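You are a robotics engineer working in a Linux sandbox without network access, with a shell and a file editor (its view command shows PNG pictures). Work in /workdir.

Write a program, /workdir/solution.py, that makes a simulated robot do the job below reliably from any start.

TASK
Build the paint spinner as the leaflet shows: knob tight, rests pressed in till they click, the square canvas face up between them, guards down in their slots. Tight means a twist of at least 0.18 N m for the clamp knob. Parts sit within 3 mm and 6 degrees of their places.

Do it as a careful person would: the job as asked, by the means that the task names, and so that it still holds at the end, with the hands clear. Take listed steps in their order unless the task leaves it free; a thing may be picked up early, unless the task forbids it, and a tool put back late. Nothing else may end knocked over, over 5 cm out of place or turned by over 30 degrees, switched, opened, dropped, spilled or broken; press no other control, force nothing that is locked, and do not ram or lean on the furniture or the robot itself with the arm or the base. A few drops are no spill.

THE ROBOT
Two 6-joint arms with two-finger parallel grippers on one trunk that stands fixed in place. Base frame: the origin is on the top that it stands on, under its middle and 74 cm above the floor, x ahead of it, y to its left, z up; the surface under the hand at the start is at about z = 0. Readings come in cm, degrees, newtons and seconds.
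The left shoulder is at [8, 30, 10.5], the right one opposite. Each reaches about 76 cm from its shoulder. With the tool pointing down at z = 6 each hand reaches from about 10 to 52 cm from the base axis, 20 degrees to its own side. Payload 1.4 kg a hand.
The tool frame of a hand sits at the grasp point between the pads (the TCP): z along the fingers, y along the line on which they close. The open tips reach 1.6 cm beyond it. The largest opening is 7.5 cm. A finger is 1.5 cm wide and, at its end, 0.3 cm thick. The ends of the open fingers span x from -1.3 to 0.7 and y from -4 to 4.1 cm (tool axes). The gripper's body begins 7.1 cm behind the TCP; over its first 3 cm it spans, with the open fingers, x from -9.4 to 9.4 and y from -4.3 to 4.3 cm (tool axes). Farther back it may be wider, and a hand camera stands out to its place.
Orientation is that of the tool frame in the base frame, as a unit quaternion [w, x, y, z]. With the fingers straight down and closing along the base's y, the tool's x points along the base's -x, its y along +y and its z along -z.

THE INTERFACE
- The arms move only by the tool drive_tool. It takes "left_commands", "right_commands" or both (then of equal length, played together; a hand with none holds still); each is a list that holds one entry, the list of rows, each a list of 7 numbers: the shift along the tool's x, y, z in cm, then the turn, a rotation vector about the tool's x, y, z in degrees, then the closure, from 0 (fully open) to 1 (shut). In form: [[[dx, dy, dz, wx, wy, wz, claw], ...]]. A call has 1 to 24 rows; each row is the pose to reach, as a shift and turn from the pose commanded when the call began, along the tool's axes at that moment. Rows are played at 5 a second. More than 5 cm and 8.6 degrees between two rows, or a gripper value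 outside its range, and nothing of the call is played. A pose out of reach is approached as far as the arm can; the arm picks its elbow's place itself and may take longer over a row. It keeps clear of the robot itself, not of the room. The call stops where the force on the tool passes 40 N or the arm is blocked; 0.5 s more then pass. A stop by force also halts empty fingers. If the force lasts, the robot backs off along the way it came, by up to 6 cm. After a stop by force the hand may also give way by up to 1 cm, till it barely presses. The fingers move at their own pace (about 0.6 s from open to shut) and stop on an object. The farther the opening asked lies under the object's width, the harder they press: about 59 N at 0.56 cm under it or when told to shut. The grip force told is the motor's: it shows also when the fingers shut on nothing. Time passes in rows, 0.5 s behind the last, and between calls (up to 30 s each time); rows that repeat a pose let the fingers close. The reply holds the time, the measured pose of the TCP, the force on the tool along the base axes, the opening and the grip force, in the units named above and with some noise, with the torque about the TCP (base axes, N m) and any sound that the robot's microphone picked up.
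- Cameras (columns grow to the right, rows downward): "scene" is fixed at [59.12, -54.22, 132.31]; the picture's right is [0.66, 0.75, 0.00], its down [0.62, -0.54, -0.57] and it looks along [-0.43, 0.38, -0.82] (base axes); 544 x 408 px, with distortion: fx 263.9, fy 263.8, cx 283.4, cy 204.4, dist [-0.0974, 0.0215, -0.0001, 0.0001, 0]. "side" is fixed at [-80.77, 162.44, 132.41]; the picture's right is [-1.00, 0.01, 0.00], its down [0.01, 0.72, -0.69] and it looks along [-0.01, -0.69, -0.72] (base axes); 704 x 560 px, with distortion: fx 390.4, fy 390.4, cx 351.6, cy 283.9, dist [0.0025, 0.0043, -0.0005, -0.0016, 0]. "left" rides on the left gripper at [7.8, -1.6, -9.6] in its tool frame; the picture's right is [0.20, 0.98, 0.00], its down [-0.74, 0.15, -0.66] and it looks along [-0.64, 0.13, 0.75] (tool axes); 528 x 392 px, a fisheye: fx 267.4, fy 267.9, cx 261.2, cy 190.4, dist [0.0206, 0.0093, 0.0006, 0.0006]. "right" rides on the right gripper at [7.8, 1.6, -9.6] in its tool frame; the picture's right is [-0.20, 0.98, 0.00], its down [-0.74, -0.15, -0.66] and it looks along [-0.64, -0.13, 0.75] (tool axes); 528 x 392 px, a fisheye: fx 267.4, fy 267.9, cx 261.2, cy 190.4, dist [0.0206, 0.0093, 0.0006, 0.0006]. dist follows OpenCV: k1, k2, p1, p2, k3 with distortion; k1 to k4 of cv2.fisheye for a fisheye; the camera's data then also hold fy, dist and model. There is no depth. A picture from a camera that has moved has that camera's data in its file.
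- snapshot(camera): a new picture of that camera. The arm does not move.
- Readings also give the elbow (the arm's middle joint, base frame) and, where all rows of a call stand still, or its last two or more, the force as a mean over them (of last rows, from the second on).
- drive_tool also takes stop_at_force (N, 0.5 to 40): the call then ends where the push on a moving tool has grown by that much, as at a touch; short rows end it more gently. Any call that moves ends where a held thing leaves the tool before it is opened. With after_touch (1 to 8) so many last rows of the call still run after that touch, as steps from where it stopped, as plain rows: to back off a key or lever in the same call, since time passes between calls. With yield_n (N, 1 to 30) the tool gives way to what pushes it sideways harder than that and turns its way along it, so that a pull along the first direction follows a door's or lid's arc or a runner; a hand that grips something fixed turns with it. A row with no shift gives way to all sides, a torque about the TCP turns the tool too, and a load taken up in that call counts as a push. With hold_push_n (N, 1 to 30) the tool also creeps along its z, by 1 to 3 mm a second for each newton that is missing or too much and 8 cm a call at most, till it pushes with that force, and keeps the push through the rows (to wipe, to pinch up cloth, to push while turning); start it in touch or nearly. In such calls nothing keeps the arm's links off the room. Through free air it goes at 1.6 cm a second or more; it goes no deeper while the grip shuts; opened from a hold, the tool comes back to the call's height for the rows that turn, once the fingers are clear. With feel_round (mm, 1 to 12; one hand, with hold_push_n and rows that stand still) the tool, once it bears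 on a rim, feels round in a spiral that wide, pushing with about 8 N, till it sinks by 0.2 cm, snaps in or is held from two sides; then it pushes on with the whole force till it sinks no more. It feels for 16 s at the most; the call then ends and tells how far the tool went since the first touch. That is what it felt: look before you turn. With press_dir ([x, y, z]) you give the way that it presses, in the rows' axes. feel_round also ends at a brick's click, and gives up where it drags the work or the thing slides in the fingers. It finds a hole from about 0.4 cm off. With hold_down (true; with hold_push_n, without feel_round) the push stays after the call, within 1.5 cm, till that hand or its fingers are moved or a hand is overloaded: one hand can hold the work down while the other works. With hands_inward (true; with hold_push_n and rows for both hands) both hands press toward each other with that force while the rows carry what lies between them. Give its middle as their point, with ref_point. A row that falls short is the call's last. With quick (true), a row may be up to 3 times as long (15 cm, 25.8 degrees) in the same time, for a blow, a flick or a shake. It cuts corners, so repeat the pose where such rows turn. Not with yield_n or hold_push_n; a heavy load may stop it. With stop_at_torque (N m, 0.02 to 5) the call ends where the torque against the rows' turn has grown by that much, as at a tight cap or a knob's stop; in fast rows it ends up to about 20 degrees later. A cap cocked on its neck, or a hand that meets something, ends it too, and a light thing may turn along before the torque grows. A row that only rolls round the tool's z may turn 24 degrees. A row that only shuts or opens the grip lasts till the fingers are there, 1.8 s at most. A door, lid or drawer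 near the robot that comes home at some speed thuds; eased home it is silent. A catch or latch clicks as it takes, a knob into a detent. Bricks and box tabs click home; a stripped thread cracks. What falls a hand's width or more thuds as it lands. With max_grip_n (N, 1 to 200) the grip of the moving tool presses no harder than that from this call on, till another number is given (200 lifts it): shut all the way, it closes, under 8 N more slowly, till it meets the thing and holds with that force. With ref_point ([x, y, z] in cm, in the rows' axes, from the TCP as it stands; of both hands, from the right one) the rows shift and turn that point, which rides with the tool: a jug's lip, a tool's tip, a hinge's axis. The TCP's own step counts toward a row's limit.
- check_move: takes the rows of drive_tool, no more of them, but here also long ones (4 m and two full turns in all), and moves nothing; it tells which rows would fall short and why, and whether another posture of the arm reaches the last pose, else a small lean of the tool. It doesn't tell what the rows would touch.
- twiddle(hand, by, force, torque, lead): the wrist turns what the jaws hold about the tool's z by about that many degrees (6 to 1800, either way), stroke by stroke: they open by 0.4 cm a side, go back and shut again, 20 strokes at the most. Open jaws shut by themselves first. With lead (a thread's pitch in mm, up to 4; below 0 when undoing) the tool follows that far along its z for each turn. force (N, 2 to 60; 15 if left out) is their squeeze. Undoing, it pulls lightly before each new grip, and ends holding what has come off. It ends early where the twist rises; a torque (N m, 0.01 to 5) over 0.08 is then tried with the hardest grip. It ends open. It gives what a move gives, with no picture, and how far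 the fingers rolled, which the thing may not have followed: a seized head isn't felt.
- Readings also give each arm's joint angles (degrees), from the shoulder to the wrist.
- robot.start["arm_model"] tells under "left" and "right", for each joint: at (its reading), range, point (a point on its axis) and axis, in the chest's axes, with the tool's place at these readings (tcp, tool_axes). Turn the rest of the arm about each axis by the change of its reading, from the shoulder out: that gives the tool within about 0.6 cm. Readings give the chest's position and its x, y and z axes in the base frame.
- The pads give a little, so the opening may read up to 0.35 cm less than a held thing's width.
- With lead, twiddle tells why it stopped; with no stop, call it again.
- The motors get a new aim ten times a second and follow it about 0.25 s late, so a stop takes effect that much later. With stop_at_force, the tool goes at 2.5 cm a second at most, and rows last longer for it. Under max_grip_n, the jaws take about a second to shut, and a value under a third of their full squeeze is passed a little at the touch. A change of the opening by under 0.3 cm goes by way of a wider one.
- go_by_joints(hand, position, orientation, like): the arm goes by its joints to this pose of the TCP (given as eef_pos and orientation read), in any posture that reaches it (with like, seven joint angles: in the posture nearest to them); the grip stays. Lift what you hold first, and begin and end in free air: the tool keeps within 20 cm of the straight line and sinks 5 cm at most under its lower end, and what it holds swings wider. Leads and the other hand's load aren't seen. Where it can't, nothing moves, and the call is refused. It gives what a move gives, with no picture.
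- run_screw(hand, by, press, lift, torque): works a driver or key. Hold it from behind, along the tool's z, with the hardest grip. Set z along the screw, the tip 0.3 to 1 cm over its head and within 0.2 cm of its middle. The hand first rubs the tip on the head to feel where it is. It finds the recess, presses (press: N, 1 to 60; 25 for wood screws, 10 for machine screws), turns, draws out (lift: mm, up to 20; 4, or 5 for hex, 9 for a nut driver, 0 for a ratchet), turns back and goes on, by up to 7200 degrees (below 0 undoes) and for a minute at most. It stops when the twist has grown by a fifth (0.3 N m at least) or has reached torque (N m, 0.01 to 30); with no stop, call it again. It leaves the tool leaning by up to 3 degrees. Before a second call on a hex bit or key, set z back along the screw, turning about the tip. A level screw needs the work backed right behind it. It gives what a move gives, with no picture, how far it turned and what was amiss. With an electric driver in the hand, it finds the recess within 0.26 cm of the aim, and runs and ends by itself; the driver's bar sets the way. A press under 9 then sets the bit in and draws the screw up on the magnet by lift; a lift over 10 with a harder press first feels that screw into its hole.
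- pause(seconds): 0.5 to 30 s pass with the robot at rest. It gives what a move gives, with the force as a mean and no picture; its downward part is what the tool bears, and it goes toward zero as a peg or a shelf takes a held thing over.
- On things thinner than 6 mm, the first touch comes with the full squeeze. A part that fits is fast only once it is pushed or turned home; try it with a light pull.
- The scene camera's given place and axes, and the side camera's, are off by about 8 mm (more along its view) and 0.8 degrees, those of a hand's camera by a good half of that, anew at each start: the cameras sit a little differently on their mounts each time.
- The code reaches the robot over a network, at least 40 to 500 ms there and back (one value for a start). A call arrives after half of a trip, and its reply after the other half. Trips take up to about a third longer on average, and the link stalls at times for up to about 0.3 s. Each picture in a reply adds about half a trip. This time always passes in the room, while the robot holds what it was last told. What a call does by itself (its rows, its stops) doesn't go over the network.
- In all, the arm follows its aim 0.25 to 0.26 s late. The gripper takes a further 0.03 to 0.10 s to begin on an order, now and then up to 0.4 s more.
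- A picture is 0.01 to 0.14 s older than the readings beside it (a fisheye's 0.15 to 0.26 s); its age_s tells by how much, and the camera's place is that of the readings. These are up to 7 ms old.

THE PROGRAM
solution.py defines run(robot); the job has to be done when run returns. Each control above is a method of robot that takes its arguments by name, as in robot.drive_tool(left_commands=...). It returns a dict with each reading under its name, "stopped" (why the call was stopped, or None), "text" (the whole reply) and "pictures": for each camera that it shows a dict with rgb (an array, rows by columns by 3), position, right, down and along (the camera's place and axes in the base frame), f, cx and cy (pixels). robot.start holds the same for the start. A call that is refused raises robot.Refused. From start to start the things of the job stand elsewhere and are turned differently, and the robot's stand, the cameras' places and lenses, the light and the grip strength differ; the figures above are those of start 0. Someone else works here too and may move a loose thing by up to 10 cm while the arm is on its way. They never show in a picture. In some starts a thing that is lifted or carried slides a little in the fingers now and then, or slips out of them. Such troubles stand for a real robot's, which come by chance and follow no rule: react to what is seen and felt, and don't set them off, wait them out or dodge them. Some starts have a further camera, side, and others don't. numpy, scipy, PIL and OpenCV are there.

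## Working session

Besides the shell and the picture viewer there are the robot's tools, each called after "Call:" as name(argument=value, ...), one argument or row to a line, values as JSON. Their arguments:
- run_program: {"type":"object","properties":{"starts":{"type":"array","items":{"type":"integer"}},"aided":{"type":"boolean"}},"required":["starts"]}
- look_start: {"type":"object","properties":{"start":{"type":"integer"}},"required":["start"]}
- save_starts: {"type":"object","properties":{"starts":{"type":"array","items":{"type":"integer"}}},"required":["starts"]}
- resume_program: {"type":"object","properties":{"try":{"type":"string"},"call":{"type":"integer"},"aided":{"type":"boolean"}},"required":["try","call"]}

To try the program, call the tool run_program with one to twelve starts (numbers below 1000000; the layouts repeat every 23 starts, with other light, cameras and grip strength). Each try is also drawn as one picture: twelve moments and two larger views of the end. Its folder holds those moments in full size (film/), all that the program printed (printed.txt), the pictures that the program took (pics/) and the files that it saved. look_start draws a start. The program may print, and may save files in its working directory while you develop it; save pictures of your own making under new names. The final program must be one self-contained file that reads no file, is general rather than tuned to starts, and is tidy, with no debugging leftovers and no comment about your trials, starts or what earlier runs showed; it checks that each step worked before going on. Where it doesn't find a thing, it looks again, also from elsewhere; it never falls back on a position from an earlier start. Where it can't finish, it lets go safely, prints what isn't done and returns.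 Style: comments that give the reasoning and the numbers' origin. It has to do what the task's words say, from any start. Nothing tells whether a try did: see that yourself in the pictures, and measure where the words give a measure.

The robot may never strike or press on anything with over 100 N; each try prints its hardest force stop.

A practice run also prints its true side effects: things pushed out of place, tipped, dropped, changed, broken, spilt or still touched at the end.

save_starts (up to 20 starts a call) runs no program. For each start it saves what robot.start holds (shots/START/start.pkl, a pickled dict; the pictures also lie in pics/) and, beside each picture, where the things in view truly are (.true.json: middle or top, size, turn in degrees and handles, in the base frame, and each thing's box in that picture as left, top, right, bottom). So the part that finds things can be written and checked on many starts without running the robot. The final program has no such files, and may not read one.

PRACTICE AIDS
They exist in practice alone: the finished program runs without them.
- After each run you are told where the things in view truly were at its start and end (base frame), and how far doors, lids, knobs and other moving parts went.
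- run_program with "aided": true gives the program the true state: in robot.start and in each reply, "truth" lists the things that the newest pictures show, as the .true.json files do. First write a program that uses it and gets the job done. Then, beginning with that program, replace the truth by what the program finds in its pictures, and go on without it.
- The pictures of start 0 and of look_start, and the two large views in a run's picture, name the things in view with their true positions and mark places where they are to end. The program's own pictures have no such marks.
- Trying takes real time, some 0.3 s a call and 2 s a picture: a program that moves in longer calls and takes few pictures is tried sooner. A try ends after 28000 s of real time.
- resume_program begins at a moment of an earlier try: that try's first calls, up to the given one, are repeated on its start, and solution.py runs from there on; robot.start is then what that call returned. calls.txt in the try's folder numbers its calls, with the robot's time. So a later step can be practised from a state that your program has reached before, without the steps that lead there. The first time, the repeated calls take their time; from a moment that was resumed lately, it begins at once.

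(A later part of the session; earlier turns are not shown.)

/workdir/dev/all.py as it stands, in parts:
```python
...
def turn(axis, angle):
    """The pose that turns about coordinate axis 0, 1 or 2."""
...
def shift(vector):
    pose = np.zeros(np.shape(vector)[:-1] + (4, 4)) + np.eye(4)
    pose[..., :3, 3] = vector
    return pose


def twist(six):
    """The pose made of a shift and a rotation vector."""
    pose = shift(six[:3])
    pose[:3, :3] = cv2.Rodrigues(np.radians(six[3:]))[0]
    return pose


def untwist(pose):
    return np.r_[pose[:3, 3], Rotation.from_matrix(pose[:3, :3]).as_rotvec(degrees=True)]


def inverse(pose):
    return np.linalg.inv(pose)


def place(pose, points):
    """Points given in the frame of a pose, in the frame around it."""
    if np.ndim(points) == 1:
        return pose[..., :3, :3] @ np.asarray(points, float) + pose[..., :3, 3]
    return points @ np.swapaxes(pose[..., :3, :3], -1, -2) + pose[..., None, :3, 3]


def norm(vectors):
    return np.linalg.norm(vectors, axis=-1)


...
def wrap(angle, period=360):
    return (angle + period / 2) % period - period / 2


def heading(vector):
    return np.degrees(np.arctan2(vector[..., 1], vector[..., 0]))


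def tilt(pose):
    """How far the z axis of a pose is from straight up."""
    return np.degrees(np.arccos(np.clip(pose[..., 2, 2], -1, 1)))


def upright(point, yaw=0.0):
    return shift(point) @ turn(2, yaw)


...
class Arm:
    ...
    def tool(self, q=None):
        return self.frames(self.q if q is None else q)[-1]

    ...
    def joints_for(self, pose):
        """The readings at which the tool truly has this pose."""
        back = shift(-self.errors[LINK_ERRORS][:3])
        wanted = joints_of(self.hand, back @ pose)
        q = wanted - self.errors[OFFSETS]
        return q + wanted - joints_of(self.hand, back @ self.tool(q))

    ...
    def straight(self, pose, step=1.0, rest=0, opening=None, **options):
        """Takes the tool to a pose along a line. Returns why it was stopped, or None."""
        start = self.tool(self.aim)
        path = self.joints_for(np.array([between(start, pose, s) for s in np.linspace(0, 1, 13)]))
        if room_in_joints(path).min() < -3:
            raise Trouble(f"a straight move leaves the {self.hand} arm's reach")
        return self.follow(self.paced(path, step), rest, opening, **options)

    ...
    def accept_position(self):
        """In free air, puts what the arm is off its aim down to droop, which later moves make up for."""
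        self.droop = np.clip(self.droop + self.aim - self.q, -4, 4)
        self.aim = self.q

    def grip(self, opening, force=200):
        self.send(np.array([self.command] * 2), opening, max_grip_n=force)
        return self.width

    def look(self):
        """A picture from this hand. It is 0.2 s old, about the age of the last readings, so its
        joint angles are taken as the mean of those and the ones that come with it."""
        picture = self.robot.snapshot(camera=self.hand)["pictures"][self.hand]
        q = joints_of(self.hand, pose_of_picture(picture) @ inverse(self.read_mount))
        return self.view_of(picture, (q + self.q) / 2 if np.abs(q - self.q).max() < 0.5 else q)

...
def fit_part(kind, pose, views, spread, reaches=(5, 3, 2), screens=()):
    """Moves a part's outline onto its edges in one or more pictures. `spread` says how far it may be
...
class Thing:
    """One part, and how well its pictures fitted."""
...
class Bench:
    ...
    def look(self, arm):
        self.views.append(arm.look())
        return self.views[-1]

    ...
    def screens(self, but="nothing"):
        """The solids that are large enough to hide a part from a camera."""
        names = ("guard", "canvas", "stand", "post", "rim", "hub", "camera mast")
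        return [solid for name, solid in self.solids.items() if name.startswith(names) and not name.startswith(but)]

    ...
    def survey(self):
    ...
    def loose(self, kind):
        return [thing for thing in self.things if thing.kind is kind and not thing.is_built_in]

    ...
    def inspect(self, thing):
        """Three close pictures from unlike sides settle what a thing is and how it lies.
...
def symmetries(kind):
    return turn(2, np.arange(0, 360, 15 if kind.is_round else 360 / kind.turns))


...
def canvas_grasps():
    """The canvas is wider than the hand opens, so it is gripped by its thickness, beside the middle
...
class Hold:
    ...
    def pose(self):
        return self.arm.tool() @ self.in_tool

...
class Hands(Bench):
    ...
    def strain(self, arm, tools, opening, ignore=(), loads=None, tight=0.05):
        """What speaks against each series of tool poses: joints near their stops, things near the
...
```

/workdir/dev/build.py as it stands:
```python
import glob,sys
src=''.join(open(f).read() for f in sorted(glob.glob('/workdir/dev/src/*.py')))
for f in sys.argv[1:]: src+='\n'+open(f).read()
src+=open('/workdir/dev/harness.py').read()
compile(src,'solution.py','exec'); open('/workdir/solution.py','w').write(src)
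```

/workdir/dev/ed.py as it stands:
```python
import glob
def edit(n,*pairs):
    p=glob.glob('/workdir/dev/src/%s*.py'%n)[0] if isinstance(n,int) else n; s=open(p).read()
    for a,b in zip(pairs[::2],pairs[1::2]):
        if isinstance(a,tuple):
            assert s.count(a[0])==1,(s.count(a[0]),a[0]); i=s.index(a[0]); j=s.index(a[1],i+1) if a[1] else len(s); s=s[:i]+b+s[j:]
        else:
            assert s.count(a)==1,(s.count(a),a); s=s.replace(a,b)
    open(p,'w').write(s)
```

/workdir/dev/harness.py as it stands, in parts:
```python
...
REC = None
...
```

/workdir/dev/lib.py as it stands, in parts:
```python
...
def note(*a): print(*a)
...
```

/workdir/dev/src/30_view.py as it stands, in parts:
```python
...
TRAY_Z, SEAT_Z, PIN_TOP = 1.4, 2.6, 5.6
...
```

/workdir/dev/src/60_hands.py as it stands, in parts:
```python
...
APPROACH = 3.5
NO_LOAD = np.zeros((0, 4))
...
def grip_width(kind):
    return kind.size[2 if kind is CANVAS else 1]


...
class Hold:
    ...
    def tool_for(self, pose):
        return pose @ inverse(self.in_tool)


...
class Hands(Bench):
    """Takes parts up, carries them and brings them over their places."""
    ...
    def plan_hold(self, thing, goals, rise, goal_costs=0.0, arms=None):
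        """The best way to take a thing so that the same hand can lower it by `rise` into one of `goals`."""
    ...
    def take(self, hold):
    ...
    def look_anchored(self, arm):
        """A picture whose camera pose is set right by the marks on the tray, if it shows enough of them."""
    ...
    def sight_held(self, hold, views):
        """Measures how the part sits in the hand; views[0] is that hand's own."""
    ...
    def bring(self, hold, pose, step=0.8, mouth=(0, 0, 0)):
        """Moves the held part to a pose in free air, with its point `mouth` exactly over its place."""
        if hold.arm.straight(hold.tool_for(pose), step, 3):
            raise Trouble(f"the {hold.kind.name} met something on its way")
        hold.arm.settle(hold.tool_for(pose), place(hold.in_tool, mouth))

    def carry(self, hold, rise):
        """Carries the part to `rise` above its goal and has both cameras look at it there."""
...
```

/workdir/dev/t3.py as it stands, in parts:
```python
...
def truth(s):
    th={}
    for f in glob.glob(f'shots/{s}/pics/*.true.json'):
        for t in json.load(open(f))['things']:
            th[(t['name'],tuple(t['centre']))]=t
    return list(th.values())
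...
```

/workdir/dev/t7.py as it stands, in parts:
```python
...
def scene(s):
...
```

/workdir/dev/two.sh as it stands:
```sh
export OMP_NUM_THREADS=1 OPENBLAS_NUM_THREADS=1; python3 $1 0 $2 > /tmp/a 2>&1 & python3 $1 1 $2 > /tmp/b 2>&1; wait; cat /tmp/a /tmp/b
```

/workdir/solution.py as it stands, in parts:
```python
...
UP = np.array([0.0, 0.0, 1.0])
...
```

```bash
cd /workdir && cat > dev/t8.py <<'E'
import sys; sys.path.insert(0,'dev')
from t7 import *
for s in (2,0,5,1,16,19,8,11)[int(sys.argv[1])::2]:
    b=scene(s); th=b.loose(CANVAS)[0]; arm=b.right
    for t in list(b.things):
        if t.kind not in (CANVAS,GUARD,BOARD): b.put(t,None)
    tk,ho,c=canvas_grasps(); at=(th.pose@symmetries(CANVAS))[:,None]@tk
    pick=(b.strain(arm,np.stack([at,at,at@shift(-3.5*UP),shift(2.5*UP)@at],2),4)+c).min(0).reshape(-1,7).min(1); ho=ho[::7]
    print(s,b.base[:2,3],'pick',pick.round(0))
    out=[]
    for yaw in range(0,90,15):
        G=b.base@shift(9*UP)@turn(2,yaw)
        R=[Thing(REST,G@turn(2,90*i)@shift([7.08,0,-1.6]),1) for i in range(4)]+[Thing(BLACK_ARM,G@turn(2,90*i)@shift(-2.8*UP),1) for i in range(2)]
        for r in R: b.put(r,r.pose)
        res='-'
        for dip in range(0,16,2):
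            ax=np.array([twist(np.r_[0,0,0,dip*np.cross(UP,h[:3,2])]) for h in ho])
            at=(G@symmetries(CANVAS))[:,None]@(shift(UP*dip*.1)@ax@ho); S=np.stack([at,at,at@shift(-2.5*UP),shift(2.2*UP)@at],2)
            st=b.strain(arm,S,2.6,['canvas'])+pick; q=arm.joints_for(S); st[np.abs(q[...,4]).max(-1)>81]=np.inf
            if np.isfinite(st).any(): res='%d:%s'%(dip,q.reshape(-1,4,6)[st.argmin(),0,2:5].round().astype(int)); break
        out.append(res)
        for r in R: b.put(r,None)
    print('   ',*out)
E
bash dev/two.sh dev/t8.py; python3 - <<'E'
import pickle
print([j['range'] for j in pickle.load(open('/workdir/shots/3/start.pkl','rb'))['arm_model']['right']['joints']])
E
```

```text
2 [ 35.8 -28. ] pick [inf inf inf inf inf inf inf inf inf inf inf inf inf inf inf inf inf inf inf inf]
    - - - - - -
5 [38.4  0.1] pick [inf inf inf inf inf inf inf inf inf inf inf inf inf inf inf inf inf inf inf inf]
    - - - - - -
16 [ 39.5 -29. ] pick [inf inf inf inf inf inf inf inf inf inf inf inf inf inf inf inf inf inf inf inf]
    - - - - - -
8 [40.1 -9.7] pick [inf inf inf inf inf inf inf inf inf inf inf inf inf inf inf inf inf inf inf inf]
    - - - - - -
0 [ 38.9 -19. ] pick [inf inf inf inf inf inf inf inf inf inf inf inf inf inf inf inf inf inf inf inf]
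    - - - - - -
1 [ 34.5 -14. ] pick [inf inf inf inf inf inf inf inf inf inf inf inf inf inf inf inf inf inf inf inf]
    - - - - - -
19 [ 37.4 -12.7] pick [inf inf inf inf inf inf inf inf inf inf inf inf inf inf inf inf inf inf inf inf]
    - - - - - -
11 [ 38.5 -27.7] pick [inf inf inf inf inf inf inf inf inf inf inf inf inf inf inf inf inf inf inf inf]
    - - - - - -Traceback (most recent call last):
  File "<stdin>", line 2, in <module>
KeyError: 'joints'
```

```bash
cd /workdir && sed -i 's/,at@shift(-3.5\*UP),shift(2.5\*UP)@at\],2),4)/,at@shift(-2.5*UP)],2),4)/' dev/t8.py; bash dev/two.sh dev/t8.py; python3 - <<'E'
import pickle
m=pickle.load(open('/workdir/shots/3/start.pkl','rb'))['arm_model']['right']; print(m['range'])
E
```

```text
2 [ 35.8 -28. ] pick [ 4.  1.  2.  2.  3.  2. inf  4. inf inf  2.  2.  6.  1. inf  3. inf  8. inf inf]
    10:[158  -4 -76] 10:[156 -11 -75] 8:[158 -28 -76] 6:[158 -47 -75] 8:[168 -50  64] 8:[170 -45  66]
5 [38.4  0.1] pick [ 3. inf inf inf inf  6.  9.  2. inf  3. inf inf inf inf inf  8. inf inf inf  3.]
    2:[150 -79 -59] 0:[145 -84  72] 0:[146 -84 -64] 0:[142 -82 -64] 0:[138 -80 -64] 2:[158 -80  68]
16 [ 39.5 -29. ] pick [ 2.  1.  2.  2.  4.  2. inf inf inf inf  4.  2.  2.  6. inf  4. inf  5. inf inf]
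    12:[168 -34 -52] 6:[159 -52 -72] 6:[156 -54 -71] 6:[153 -56 -69] 6:[169 -54 -71] 6:[168 -66  59]
8 [40.1 -9.7] pick [ 5.  6.  7.  3.  3.  2.  2.  2. inf inf  9.  3.  8.  7. inf  9. inf  8. inf inf]
    0:[130 -75 -76] 2:[163 -85  63] 2:[156 -81 -63] 2:[152 -79 -63] 2:[157 -80  68] 0:[145 -84 -62]
0 [ 38.9 -19. ] pick [inf  4.  7.  2. inf  2. inf  2. inf inf inf  4. inf inf inf inf inf inf inf inf]
    10:[168 -43 -56] 6:[156 -46 -75] 4:[155 -61 -75] 2:[153 -75 -75] 2:[149 -74 -73] 10:[119  15 -79]
1 [ 34.5 -14. ] pick [inf inf inf  3. inf  2. inf  2. inf inf inf  9. inf inf inf inf inf inf inf inf]
    - 12:[169 -27 -57] 8:[157 -29 -75] 6:[158 -45 -76] 4:[157 -61 -75] 10:[123  29 -80]
19 [ 37.4 -12.7] pick [ 5.  4.  6.  2.  3.  2. inf  2. inf inf  8.  2.  8.  6. inf  9. inf  8. inf inf]
    4:[164 -78  51] 4:[168 -79  52] 2:[159 -79 -73] 2:[155 -77 -73] 2:[152 -76 -72] 2:[148 -75 -70]
11 [ 38.5 -27.7] pick [ 2.  1.  2.  2.  3.  2. inf  4. inf inf  2.  2.  4.  4. inf  4. inf  7. inf inf]
    6:[167 -53 -71] 6:[164 -55 -71] 6:[161 -57 -69] 6:[158 -59 -68] 8:[161 -53  62] 6:[166 -62  64]
[[-148.0, 173.0], [-88.0, 118.0], [0.0, 0.0], [2.0, 175.0], [-88.0, 88.0], [2.0, 178.0], [-118.0, 118.0]]
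```

```bash
cd /workdir && python3 - <<'E'
import sys; sys.path.insert(0,'dev')
from ed import edit
edit(60,'6.2: 1, -3.4: 1.5, -5.5: 2}','6.2: 1, 7.5: 2, -3.4: 1.5, -5.5: 2, -7.4: 3}',
''', ignore=(), loads=None, tight=0.05):''',''', ignore=()):''','''At a series' first pose the fingertips may be as close as `tight`."""''','''At a series' first pose the fingertips may all but touch the ground."""''','> tight,','> 0.05,',
'''                          at @ shift(-APPROACH * UP), shift(way_out) @ at]
                total = self.strain(arm, np.stack(series, 2), width + spare) + later[usable] + cost
''','''                          at @ shift(-APPROACH * UP)]
                total = self.strain(arm, np.stack(series, 2), width + spare) + later[usable] + cost
                good = np.isfinite(total)
                lifted = shift(np.outer([0.5, 1], way_out)) @ at[good][:, None]
                total[good] += 0.5 * self.strain(arm, lifted, width, [thing.name])
''','APPROACH = 3.5','APPROACH = 3.0')
E
cat > dev/x/e5.py <<'E'
TN={'bearing':'ball bearing','spacer':'brass spacer','hub':'spinner hub','black arm':'black spinner arm','orange arm':'orange spinner arm','knob':'clamp knob','rest':'canvas rest','canvas':'square canvas','guard':'splash guard'}
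def tell(b,kind):
    tb=REC.truth['spinner base'][-1]; B=inverse(upright([*tb['centre'][:2],0],tb['yaw']+90))
    for t in REC.last_truth:
        p=place(B,np.array(t['centre']))
        if t['name']==TN[kind.name] and norm(p[:2])<13: note('   TRUE',kind.name,p[:2],t['foot_top_z'],'yaw',t['yaw']-tb['yaw']-90,'tilt',t['tilt'])
def rel(b,P): return untwist(inverse(b.base)@P)[:3],'tilt',round(float(tilt(P)),1),'yaw',round(float(heading((inverse(b.base)@P)[:3,0])),1)
def run(robot):
    b=Hands(robot); b.survey(); top=SEAT_Z; cross=None
    for kind,z,rise in ((BEARING,2.6,3.0),(SPACER,3.4,2.2),(BEARING,4.8,.8),(HUB,2.6,3.0),(BLACK_ARM,None,2.6),(ORANGE_ARM,None,2.0),(KNOB,None,1.4)):
        z=z or top+1.2*(kind is KNOB)
        th=max(b.loose(kind),key=lambda t:t.score)
        if not th.is_sure: b.inspect(th)
        goals=b.base@shift(z*UP)@symmetries(HUB); gc=0
        if kind is BLACK_ARM: gc=(wrap(heading(goals[:,:3,0])-heading(b.base[:3,3]-b.right.foot)-45,90)/15)**2
        if kind is ORANGE_ARM: goals=upright(goals[0,:3,3],cross+90)@symmetries(kind)
        h=b.plan_hold(th,goals,rise+1,gc); arm=h.arm; note('==',th.name,arm.hand,h.cost,h.taking[:3,2],h.opening)
        b.take(h); b.carry(h,rise+.8+.6*(kind is ORANGE_ARM))
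        for i in range(2):
            V=[b.look_anchored(arm),b.look_anchored(arm.other)]; b.sight_held(h,V); note('seen',*rel(b,h.pose)); tell(b,kind)
            b.bring(h,shift((rise+.35)*UP)@h.goal); note('brought',*rel(b,h.pose))
        for d in ([rise-.6,0,-.5,-1.5,-3] if kind is not KNOB else [rise-.5,rise-1.2]):
            st=arm.straight(h.tool_for(shift(d*UP)@h.goal),.35,3); note('down to',z+d,*rel(b,h.pose),arm.force,arm.width)
            if st or (d>0 and h.pose[2,3]>z+d+.4): break
        arm.straight(shift(-.1*UP)@arm.tool(),.5,2); note('eased',*rel(b,h.pose),arm.force)
        if kind is KNOB:
            b.look(arm.other); tell(b,kind); break
        P=h.pose; arm.grip(grip_width(kind)+1.4); arm.load=NO_LOAD; arm.straight(shift(3.5*UP)@arm.tool(arm.aim),.8,3); arm.accept_position()
        V=[b.look_anchored(arm),b.look_anchored(arm.other)]; P,s=fit_part(kind,P,V,[.3,.3,.5,2,2,5],(8,5,3,2),b.screens(kind.name)+[arm]); note('set',s,*rel(b,P)); tell(b,kind)
        th.is_built_in=True; b.put(th,P)
        if kind is HUB: top=P[2,3]+3.6
        if kind is BLACK_ARM: cross=heading(P[:3,0])
E
python3 dev/build.py dev/x/e5.py
```

```text
(no output)
```

Call:
run_program(
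  starts=[15,5],
  aided=true,
)

```text
start 15: the program ran to its end; ended at 101 s after 40 calls; force stops 0; side effects: none; picture: runs/009_start15/film.png
truly, at the start (base frame, cm): spinner base middle [39.5, -9.0, 3.8], turned -90.0 degrees; ball bearing middle [15.9, -32.9, 0.4], turned -32.0 degrees; ball bearing middle [48.1, -49.9, 0.4], turned 96.0 degrees; brass spacer middle [15.8, -14.9, 0.7], turned 55.0 degrees; spinner hub middle [23.0, -13.9, 4.3], turned -172.0 degrees; black spinner arm middle [10.1, -14.2, 0.6], turned -141.0 degrees; orange spinner arm middle [22.2, -13.0, 0.6], turned -90.0 degrees; square canvas middle [46.8, -33.5, 4.2], turned -90.0 degrees; splash guard middle [45.6, 20.9, 7.5], turned -16.0 degrees; splash guard middle [44.5, 17.1, 7.5], turned -16.0 degrees; splash guard middle [43.4, 13.2, 7.5], turned -16.0 degrees; splash guard middle [42.3, 9.4, 7.5], turned -16.0 degrees; clamp knob middle [35.7, -39.8, 2.2], turned 86.0 degrees; canvas rest middle [24.0, -33.2, 2.2], turned 86.0 degrees; canvas rest middle [29.8, -33.6, 2.2], turned 86.0 degrees; canvas rest middle [23.6, -39.0, 2.2], turned 86.0 degrees
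truly, at the end (base frame, cm): spinner base middle [39.5, -9.0, 3.8], turned -90.0 degrees; ball bearing middle [15.9, -32.9, 0.4], turned -32.0 degrees; ball bearing middle [48.1, -49.9, 0.4], turned 96.0 degrees; brass spacer middle [15.8, -14.9, 0.7], turned 55.0 degrees; spinner hub middle [23.0, -13.9, 4.3], turned -172.0 degrees; black spinner arm middle [10.1, -14.2, 0.6], turned -141.0 degrees; orange spinner arm middle [22.2, -13.0, 0.6], turned -90.0 degrees; square canvas middle [46.8, -33.5, 4.2], turned -90.0 degrees; splash guard middle [45.6, 20.9, 7.5], turned -16.0 degrees; splash guard middle [44.5, 17.1, 7.5], turned -16.0 degrees; splash guard middle [43.4, 13.2, 7.5], turned -16.0 degrees; splash guard middle [42.3, 9.4, 7.5], turned -16.0 degrees; clamp knob middle [35.7, -39.8, 2.2], turned 86.0 degrees; canvas rest middle [24.0, -33.2, 2.2], turned 86.0 degrees; canvas rest middle [29.8, -33.6, 2.2], turned 86.0 degrees; canvas rest middle [23.6, -39.0, 2.2], turned 86.0 degrees

    b=Hands(robot); b.survey(); top=SEAT_Z; cross=None
                    ~~~~~~~~^^
  File "solution.py", line 1193, in survey
    self.cover(arm, 10 if arm is self.right else 7)
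    ~~~~~~~~~~^^^^^^^^^^^^^^^^^^^^^^^^^^^^^^^^^^^^^
  File "solution.py", line 1183, in cover
    self.look_over(arm, points, wanted)
    ~~~~~~~~~~~~~~^^^^^^^^^^^^^^^^^^^^^
  File "solution.py", line 1079, in look_over
    arm.travel(q[gain.argmax()], 0.5, 2)
    ~~~~~~~~~~^^^^^^^^^^^^^^^^^^^^^^^^^^
  File "solution.py", line 425, in travel
    raise Trouble(stopped)
<run_path>.Trouble: stopped in row 12 (right hand): the arm was blocked (forearm on something outside); the commanded pose is now the measured one

start 5: the program ran to its end; ended at 286 s after 115 calls; force stops 0; side effects: none; picture: runs/009_start5/film.png
truly, at the start (base frame, cm): spinner base middle [38.4, 0.1, 3.8], turned -90.0 degrees; ball bearing middle [39.2, -38.2, 0.4], turned 53.0 degrees; ball bearing middle [31.5, -19.5, 1.6], turned 34.0 degrees; brass spacer middle [18.8, 9.6, 0.7], turned 170.0 degrees; spinner hub middle [14.9, -14.1, 3.1], turned -91.0 degrees; black spinner arm middle [14.0, 24.8, 0.6], turned -86.0 degrees; orange spinner arm middle [14.1, -3.5, 0.6], turned 32.0 degrees; square canvas middle [44.4, -21.5, 4.2], turned -85.0 degrees; splash guard middle [44.0, 32.8, 7.5], turned -1.0 degrees; splash guard middle [44.0, 28.8, 7.5], turned -1.0 degrees; splash guard middle [43.9, 24.8, 7.5], turned -1.0 degrees; splash guard middle [43.8, 20.8, 7.5], turned -1.0 degrees; clamp knob middle [37.5, -31.6, 2.2], turned -76.0 degrees; canvas rest middle [23.1, -24.0, 2.2], turned 90.0 degrees; canvas rest middle [28.9, -24.0, 2.2], turned 90.0 degrees; canvas rest middle [23.1, -29.8, 2.2], turned 90.0 degrees
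truly, at the end (base frame, cm): spinner base middle [38.5, 0.2, 3.8], turned -90.0 degrees; ball bearing middle [39.2, -38.2, 0.4], turned 53.0 degrees; ball bearing middle [38.4, 0.1, 2.9], turned 58.0 degrees; brass spacer middle [18.8, 9.6, 0.7], turned 170.0 degrees; spinner hub middle [14.9, -14.1, 3.1], turned -91.0 degrees; black spinner arm middle [14.0, 24.8, 0.6], turned -86.0 degrees; orange spinner arm middle [14.1, -3.5, 0.6], turned 32.0 degrees; square canvas middle [44.4, -21.5, 4.2], turned -85.0 degrees; splash guard middle [44.0, 32.8, 7.5], turned -1.0 degrees; splash guard middle [44.0, 28.8, 7.5], turned -1.0 degrees; splash guard middle [43.9, 24.8, 7.5], turned -1.0 degrees; splash guard middle [43.8, 20.8, 7.5], turned -1.0 degrees; clamp knob middle [37.5, -31.6, 2.2], turned -76.0 degrees; canvas rest middle [23.1, -24.0, 2.2], turned 90.0 degrees; canvas rest middle [28.9, -24.0, 2.2], turned 90.0 degrees; canvas rest middle [23.1, -29.8, 2.2], turned 90.0 degrees
Traceback (most recent call last):
  File "solution.py", line 1624, in run
    try: _run(REC)
         ~~~~^^^^^
  File "solution.py", line 1564, in run
    if not th.is_sure: b.inspect(th)
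                       ~~~~~~~~~^^^^
  File "solution.py", line 1305, in inspect
    self.go(arm, q[best], 0.5, 3)
    ~~~~~~~^^^^^^^^^^^^^^^^^^^^^^
  File "solution.py", line 1047, in go
    arm.travel(q, opening, rest, way)
    ~~~~~~~~~~^^^^^^^^^^^^^^^^^^^^^^^
  File "solution.py", line 425, in travel
    raise Trouble(stopped)
<run_path>.Trouble: stopped in row 6 (right hand): the held thing left the tool; the commanded pose is now the measured one
```

```bash
cd /workdir; sed -n '/==/,$p' runs/009_start15/notes.txt | cut -c1-170 | grep -v anchor | head -120
```

```text
(no output)
```

```bash
cd /workdir && ls dev dev/src dev/x && wc -l dev/src/* && cat dev/x/e5.py
```

```text
dev:
a.png
all.py
b.png
ba1.pkl
ba2.pkl
build.py
c.png
ed.py
fake.py
harness.py
lg.py
lib.py
replay.py
src
t1.py
t1.txt
t2.py
t3.py
t4.py
t5.py
t6.py
t7.py
t8.py
two.sh
x

dev/src:
10_geom.py
20_arm.py
30_view.py
40_parts.py
50_bench.py
60_hands.py

dev/x:
ba1.py
ba2.py
ba3.py
ba4.py
ba5.py
ba6.py
ba7.py
cam0.py
close.py
e1.py
e2.py
e3.py
e4.py
e5.py
fing.py
lib0.py
noclose.py
  208 dev/src/10_geom.py
  265 dev/src/20_arm.py
  266 dev/src/30_view.py
  236 dev/src/40_parts.py
  340 dev/src/50_bench.py
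  235 dev/src/60_hands.py
 1550 total
TN={'bearing':'ball bearing','spacer':'brass spacer','hub':'spinner hub','black arm':'black spinner arm','orange arm':'orange spinner arm','knob':'clamp knob','rest':'canvas rest','canvas':'square canvas','guard':'splash guard'}
def tell(b,kind):
    tb=REC.truth['spinner base'][-1]; B=inverse(upright([*tb['centre'][:2],0],tb['yaw']+90))
    for t in REC.last_truth:
        p=place(B,np.array(t['centre']))
        if t['name']==TN[kind.name] and norm(p[:2])<13: note('   TRUE',kind.name,p[:2],t['foot_top_z'],'yaw',t['yaw']-tb['yaw']-90,'tilt',t['tilt'])
def rel(b,P): return untwist(inverse(b.base)@P)[:3],'tilt',round(float(tilt(P)),1),'yaw',round(float(heading((inverse(b.base)@P)[:3,0])),1)
def run(robot):
    b=Hands(robot); b.survey(); top=SEAT_Z; cross=None
    for kind,z,rise in ((BEARING,2.6,3.0),(SPACER,3.4,2.2),(BEARING,4.8,.8),(HUB,2.6,3.0),(BLACK_ARM,None,2.6),(ORANGE_ARM,None,2.0),(KNOB,None,1.4)):
        z=z or top+1.2*(kind is KNOB)
        th=max(b.loose(kind),key=lambda t:t.score)
        if not th.is_sure: b.inspect(th)
        goals=b.base@shift(z*UP)@symmetries(HUB); gc=0
        if kind is BLACK_ARM: gc=(wrap(heading(goals[:,:3,0])-heading(b.base[:3,3]-b.right.foot)-45,90)/15)**2
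        if kind is ORANGE_ARM: goals=upright(goals[0,:3,3],cross+90)@symmetries(kind)
        h=b.plan_hold(th,goals,rise+1,gc); arm=h.arm; note('==',th.name,arm.hand,h.cost,h.taking[:3,2],h.opening)
        b.take(h); b.carry(h,rise+.8+.6*(kind is ORANGE_ARM))
        for i in range(2):
            V=[b.look_anchored(arm),b.look_anchored(arm.other)]; b.sight_held(h,V); note('seen',*rel(b,h.pose)); tell(b,kind)
            b.bring(h,shift((rise+.35)*UP)@h.goal); note('brought',*rel(b,h.pose))
        for d in ([rise-.6,0,-.5,-1.5,-3] if kind is not KNOB else [rise-.5,rise-1.2]):
            st=arm.straight(h.tool_for(shift(d*UP)@h.goal),.35,3); note('down to',z+d,*rel(b,h.pose),arm.force,arm.width)
            if st or (d>0 and h.pose[2,3]>z+d+.4): break
        arm.straight(shift(-.1*UP)@arm.tool(),.5,2); note('eased',*rel(b,h.pose),arm.force)
        if kind is KNOB:
            b.look(arm.other); tell(b,kind); break
        P=h.pose; arm.grip(grip_width(kind)+1.4); arm.load=NO_LOAD; arm.straight(shift(3.5*UP)@arm.tool(arm.aim),.8,3); arm.accept_position()
        V=[b.look_anchored(arm),b.look_anchored(arm.other)]; P,s=fit_part(kind,P,V,[.3,.3,.5,2,2,5],(8,5,3,2),b.screens(kind.name)+[arm]); note('set',s,*rel(b,P)); tell(b,kind)
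        th.is_built_in=True; b.put(th,P)
        if kind is HUB: top=P[2,3]+3.6
        if kind is BLACK_ARM: cross=heading(P[:3,0])
```

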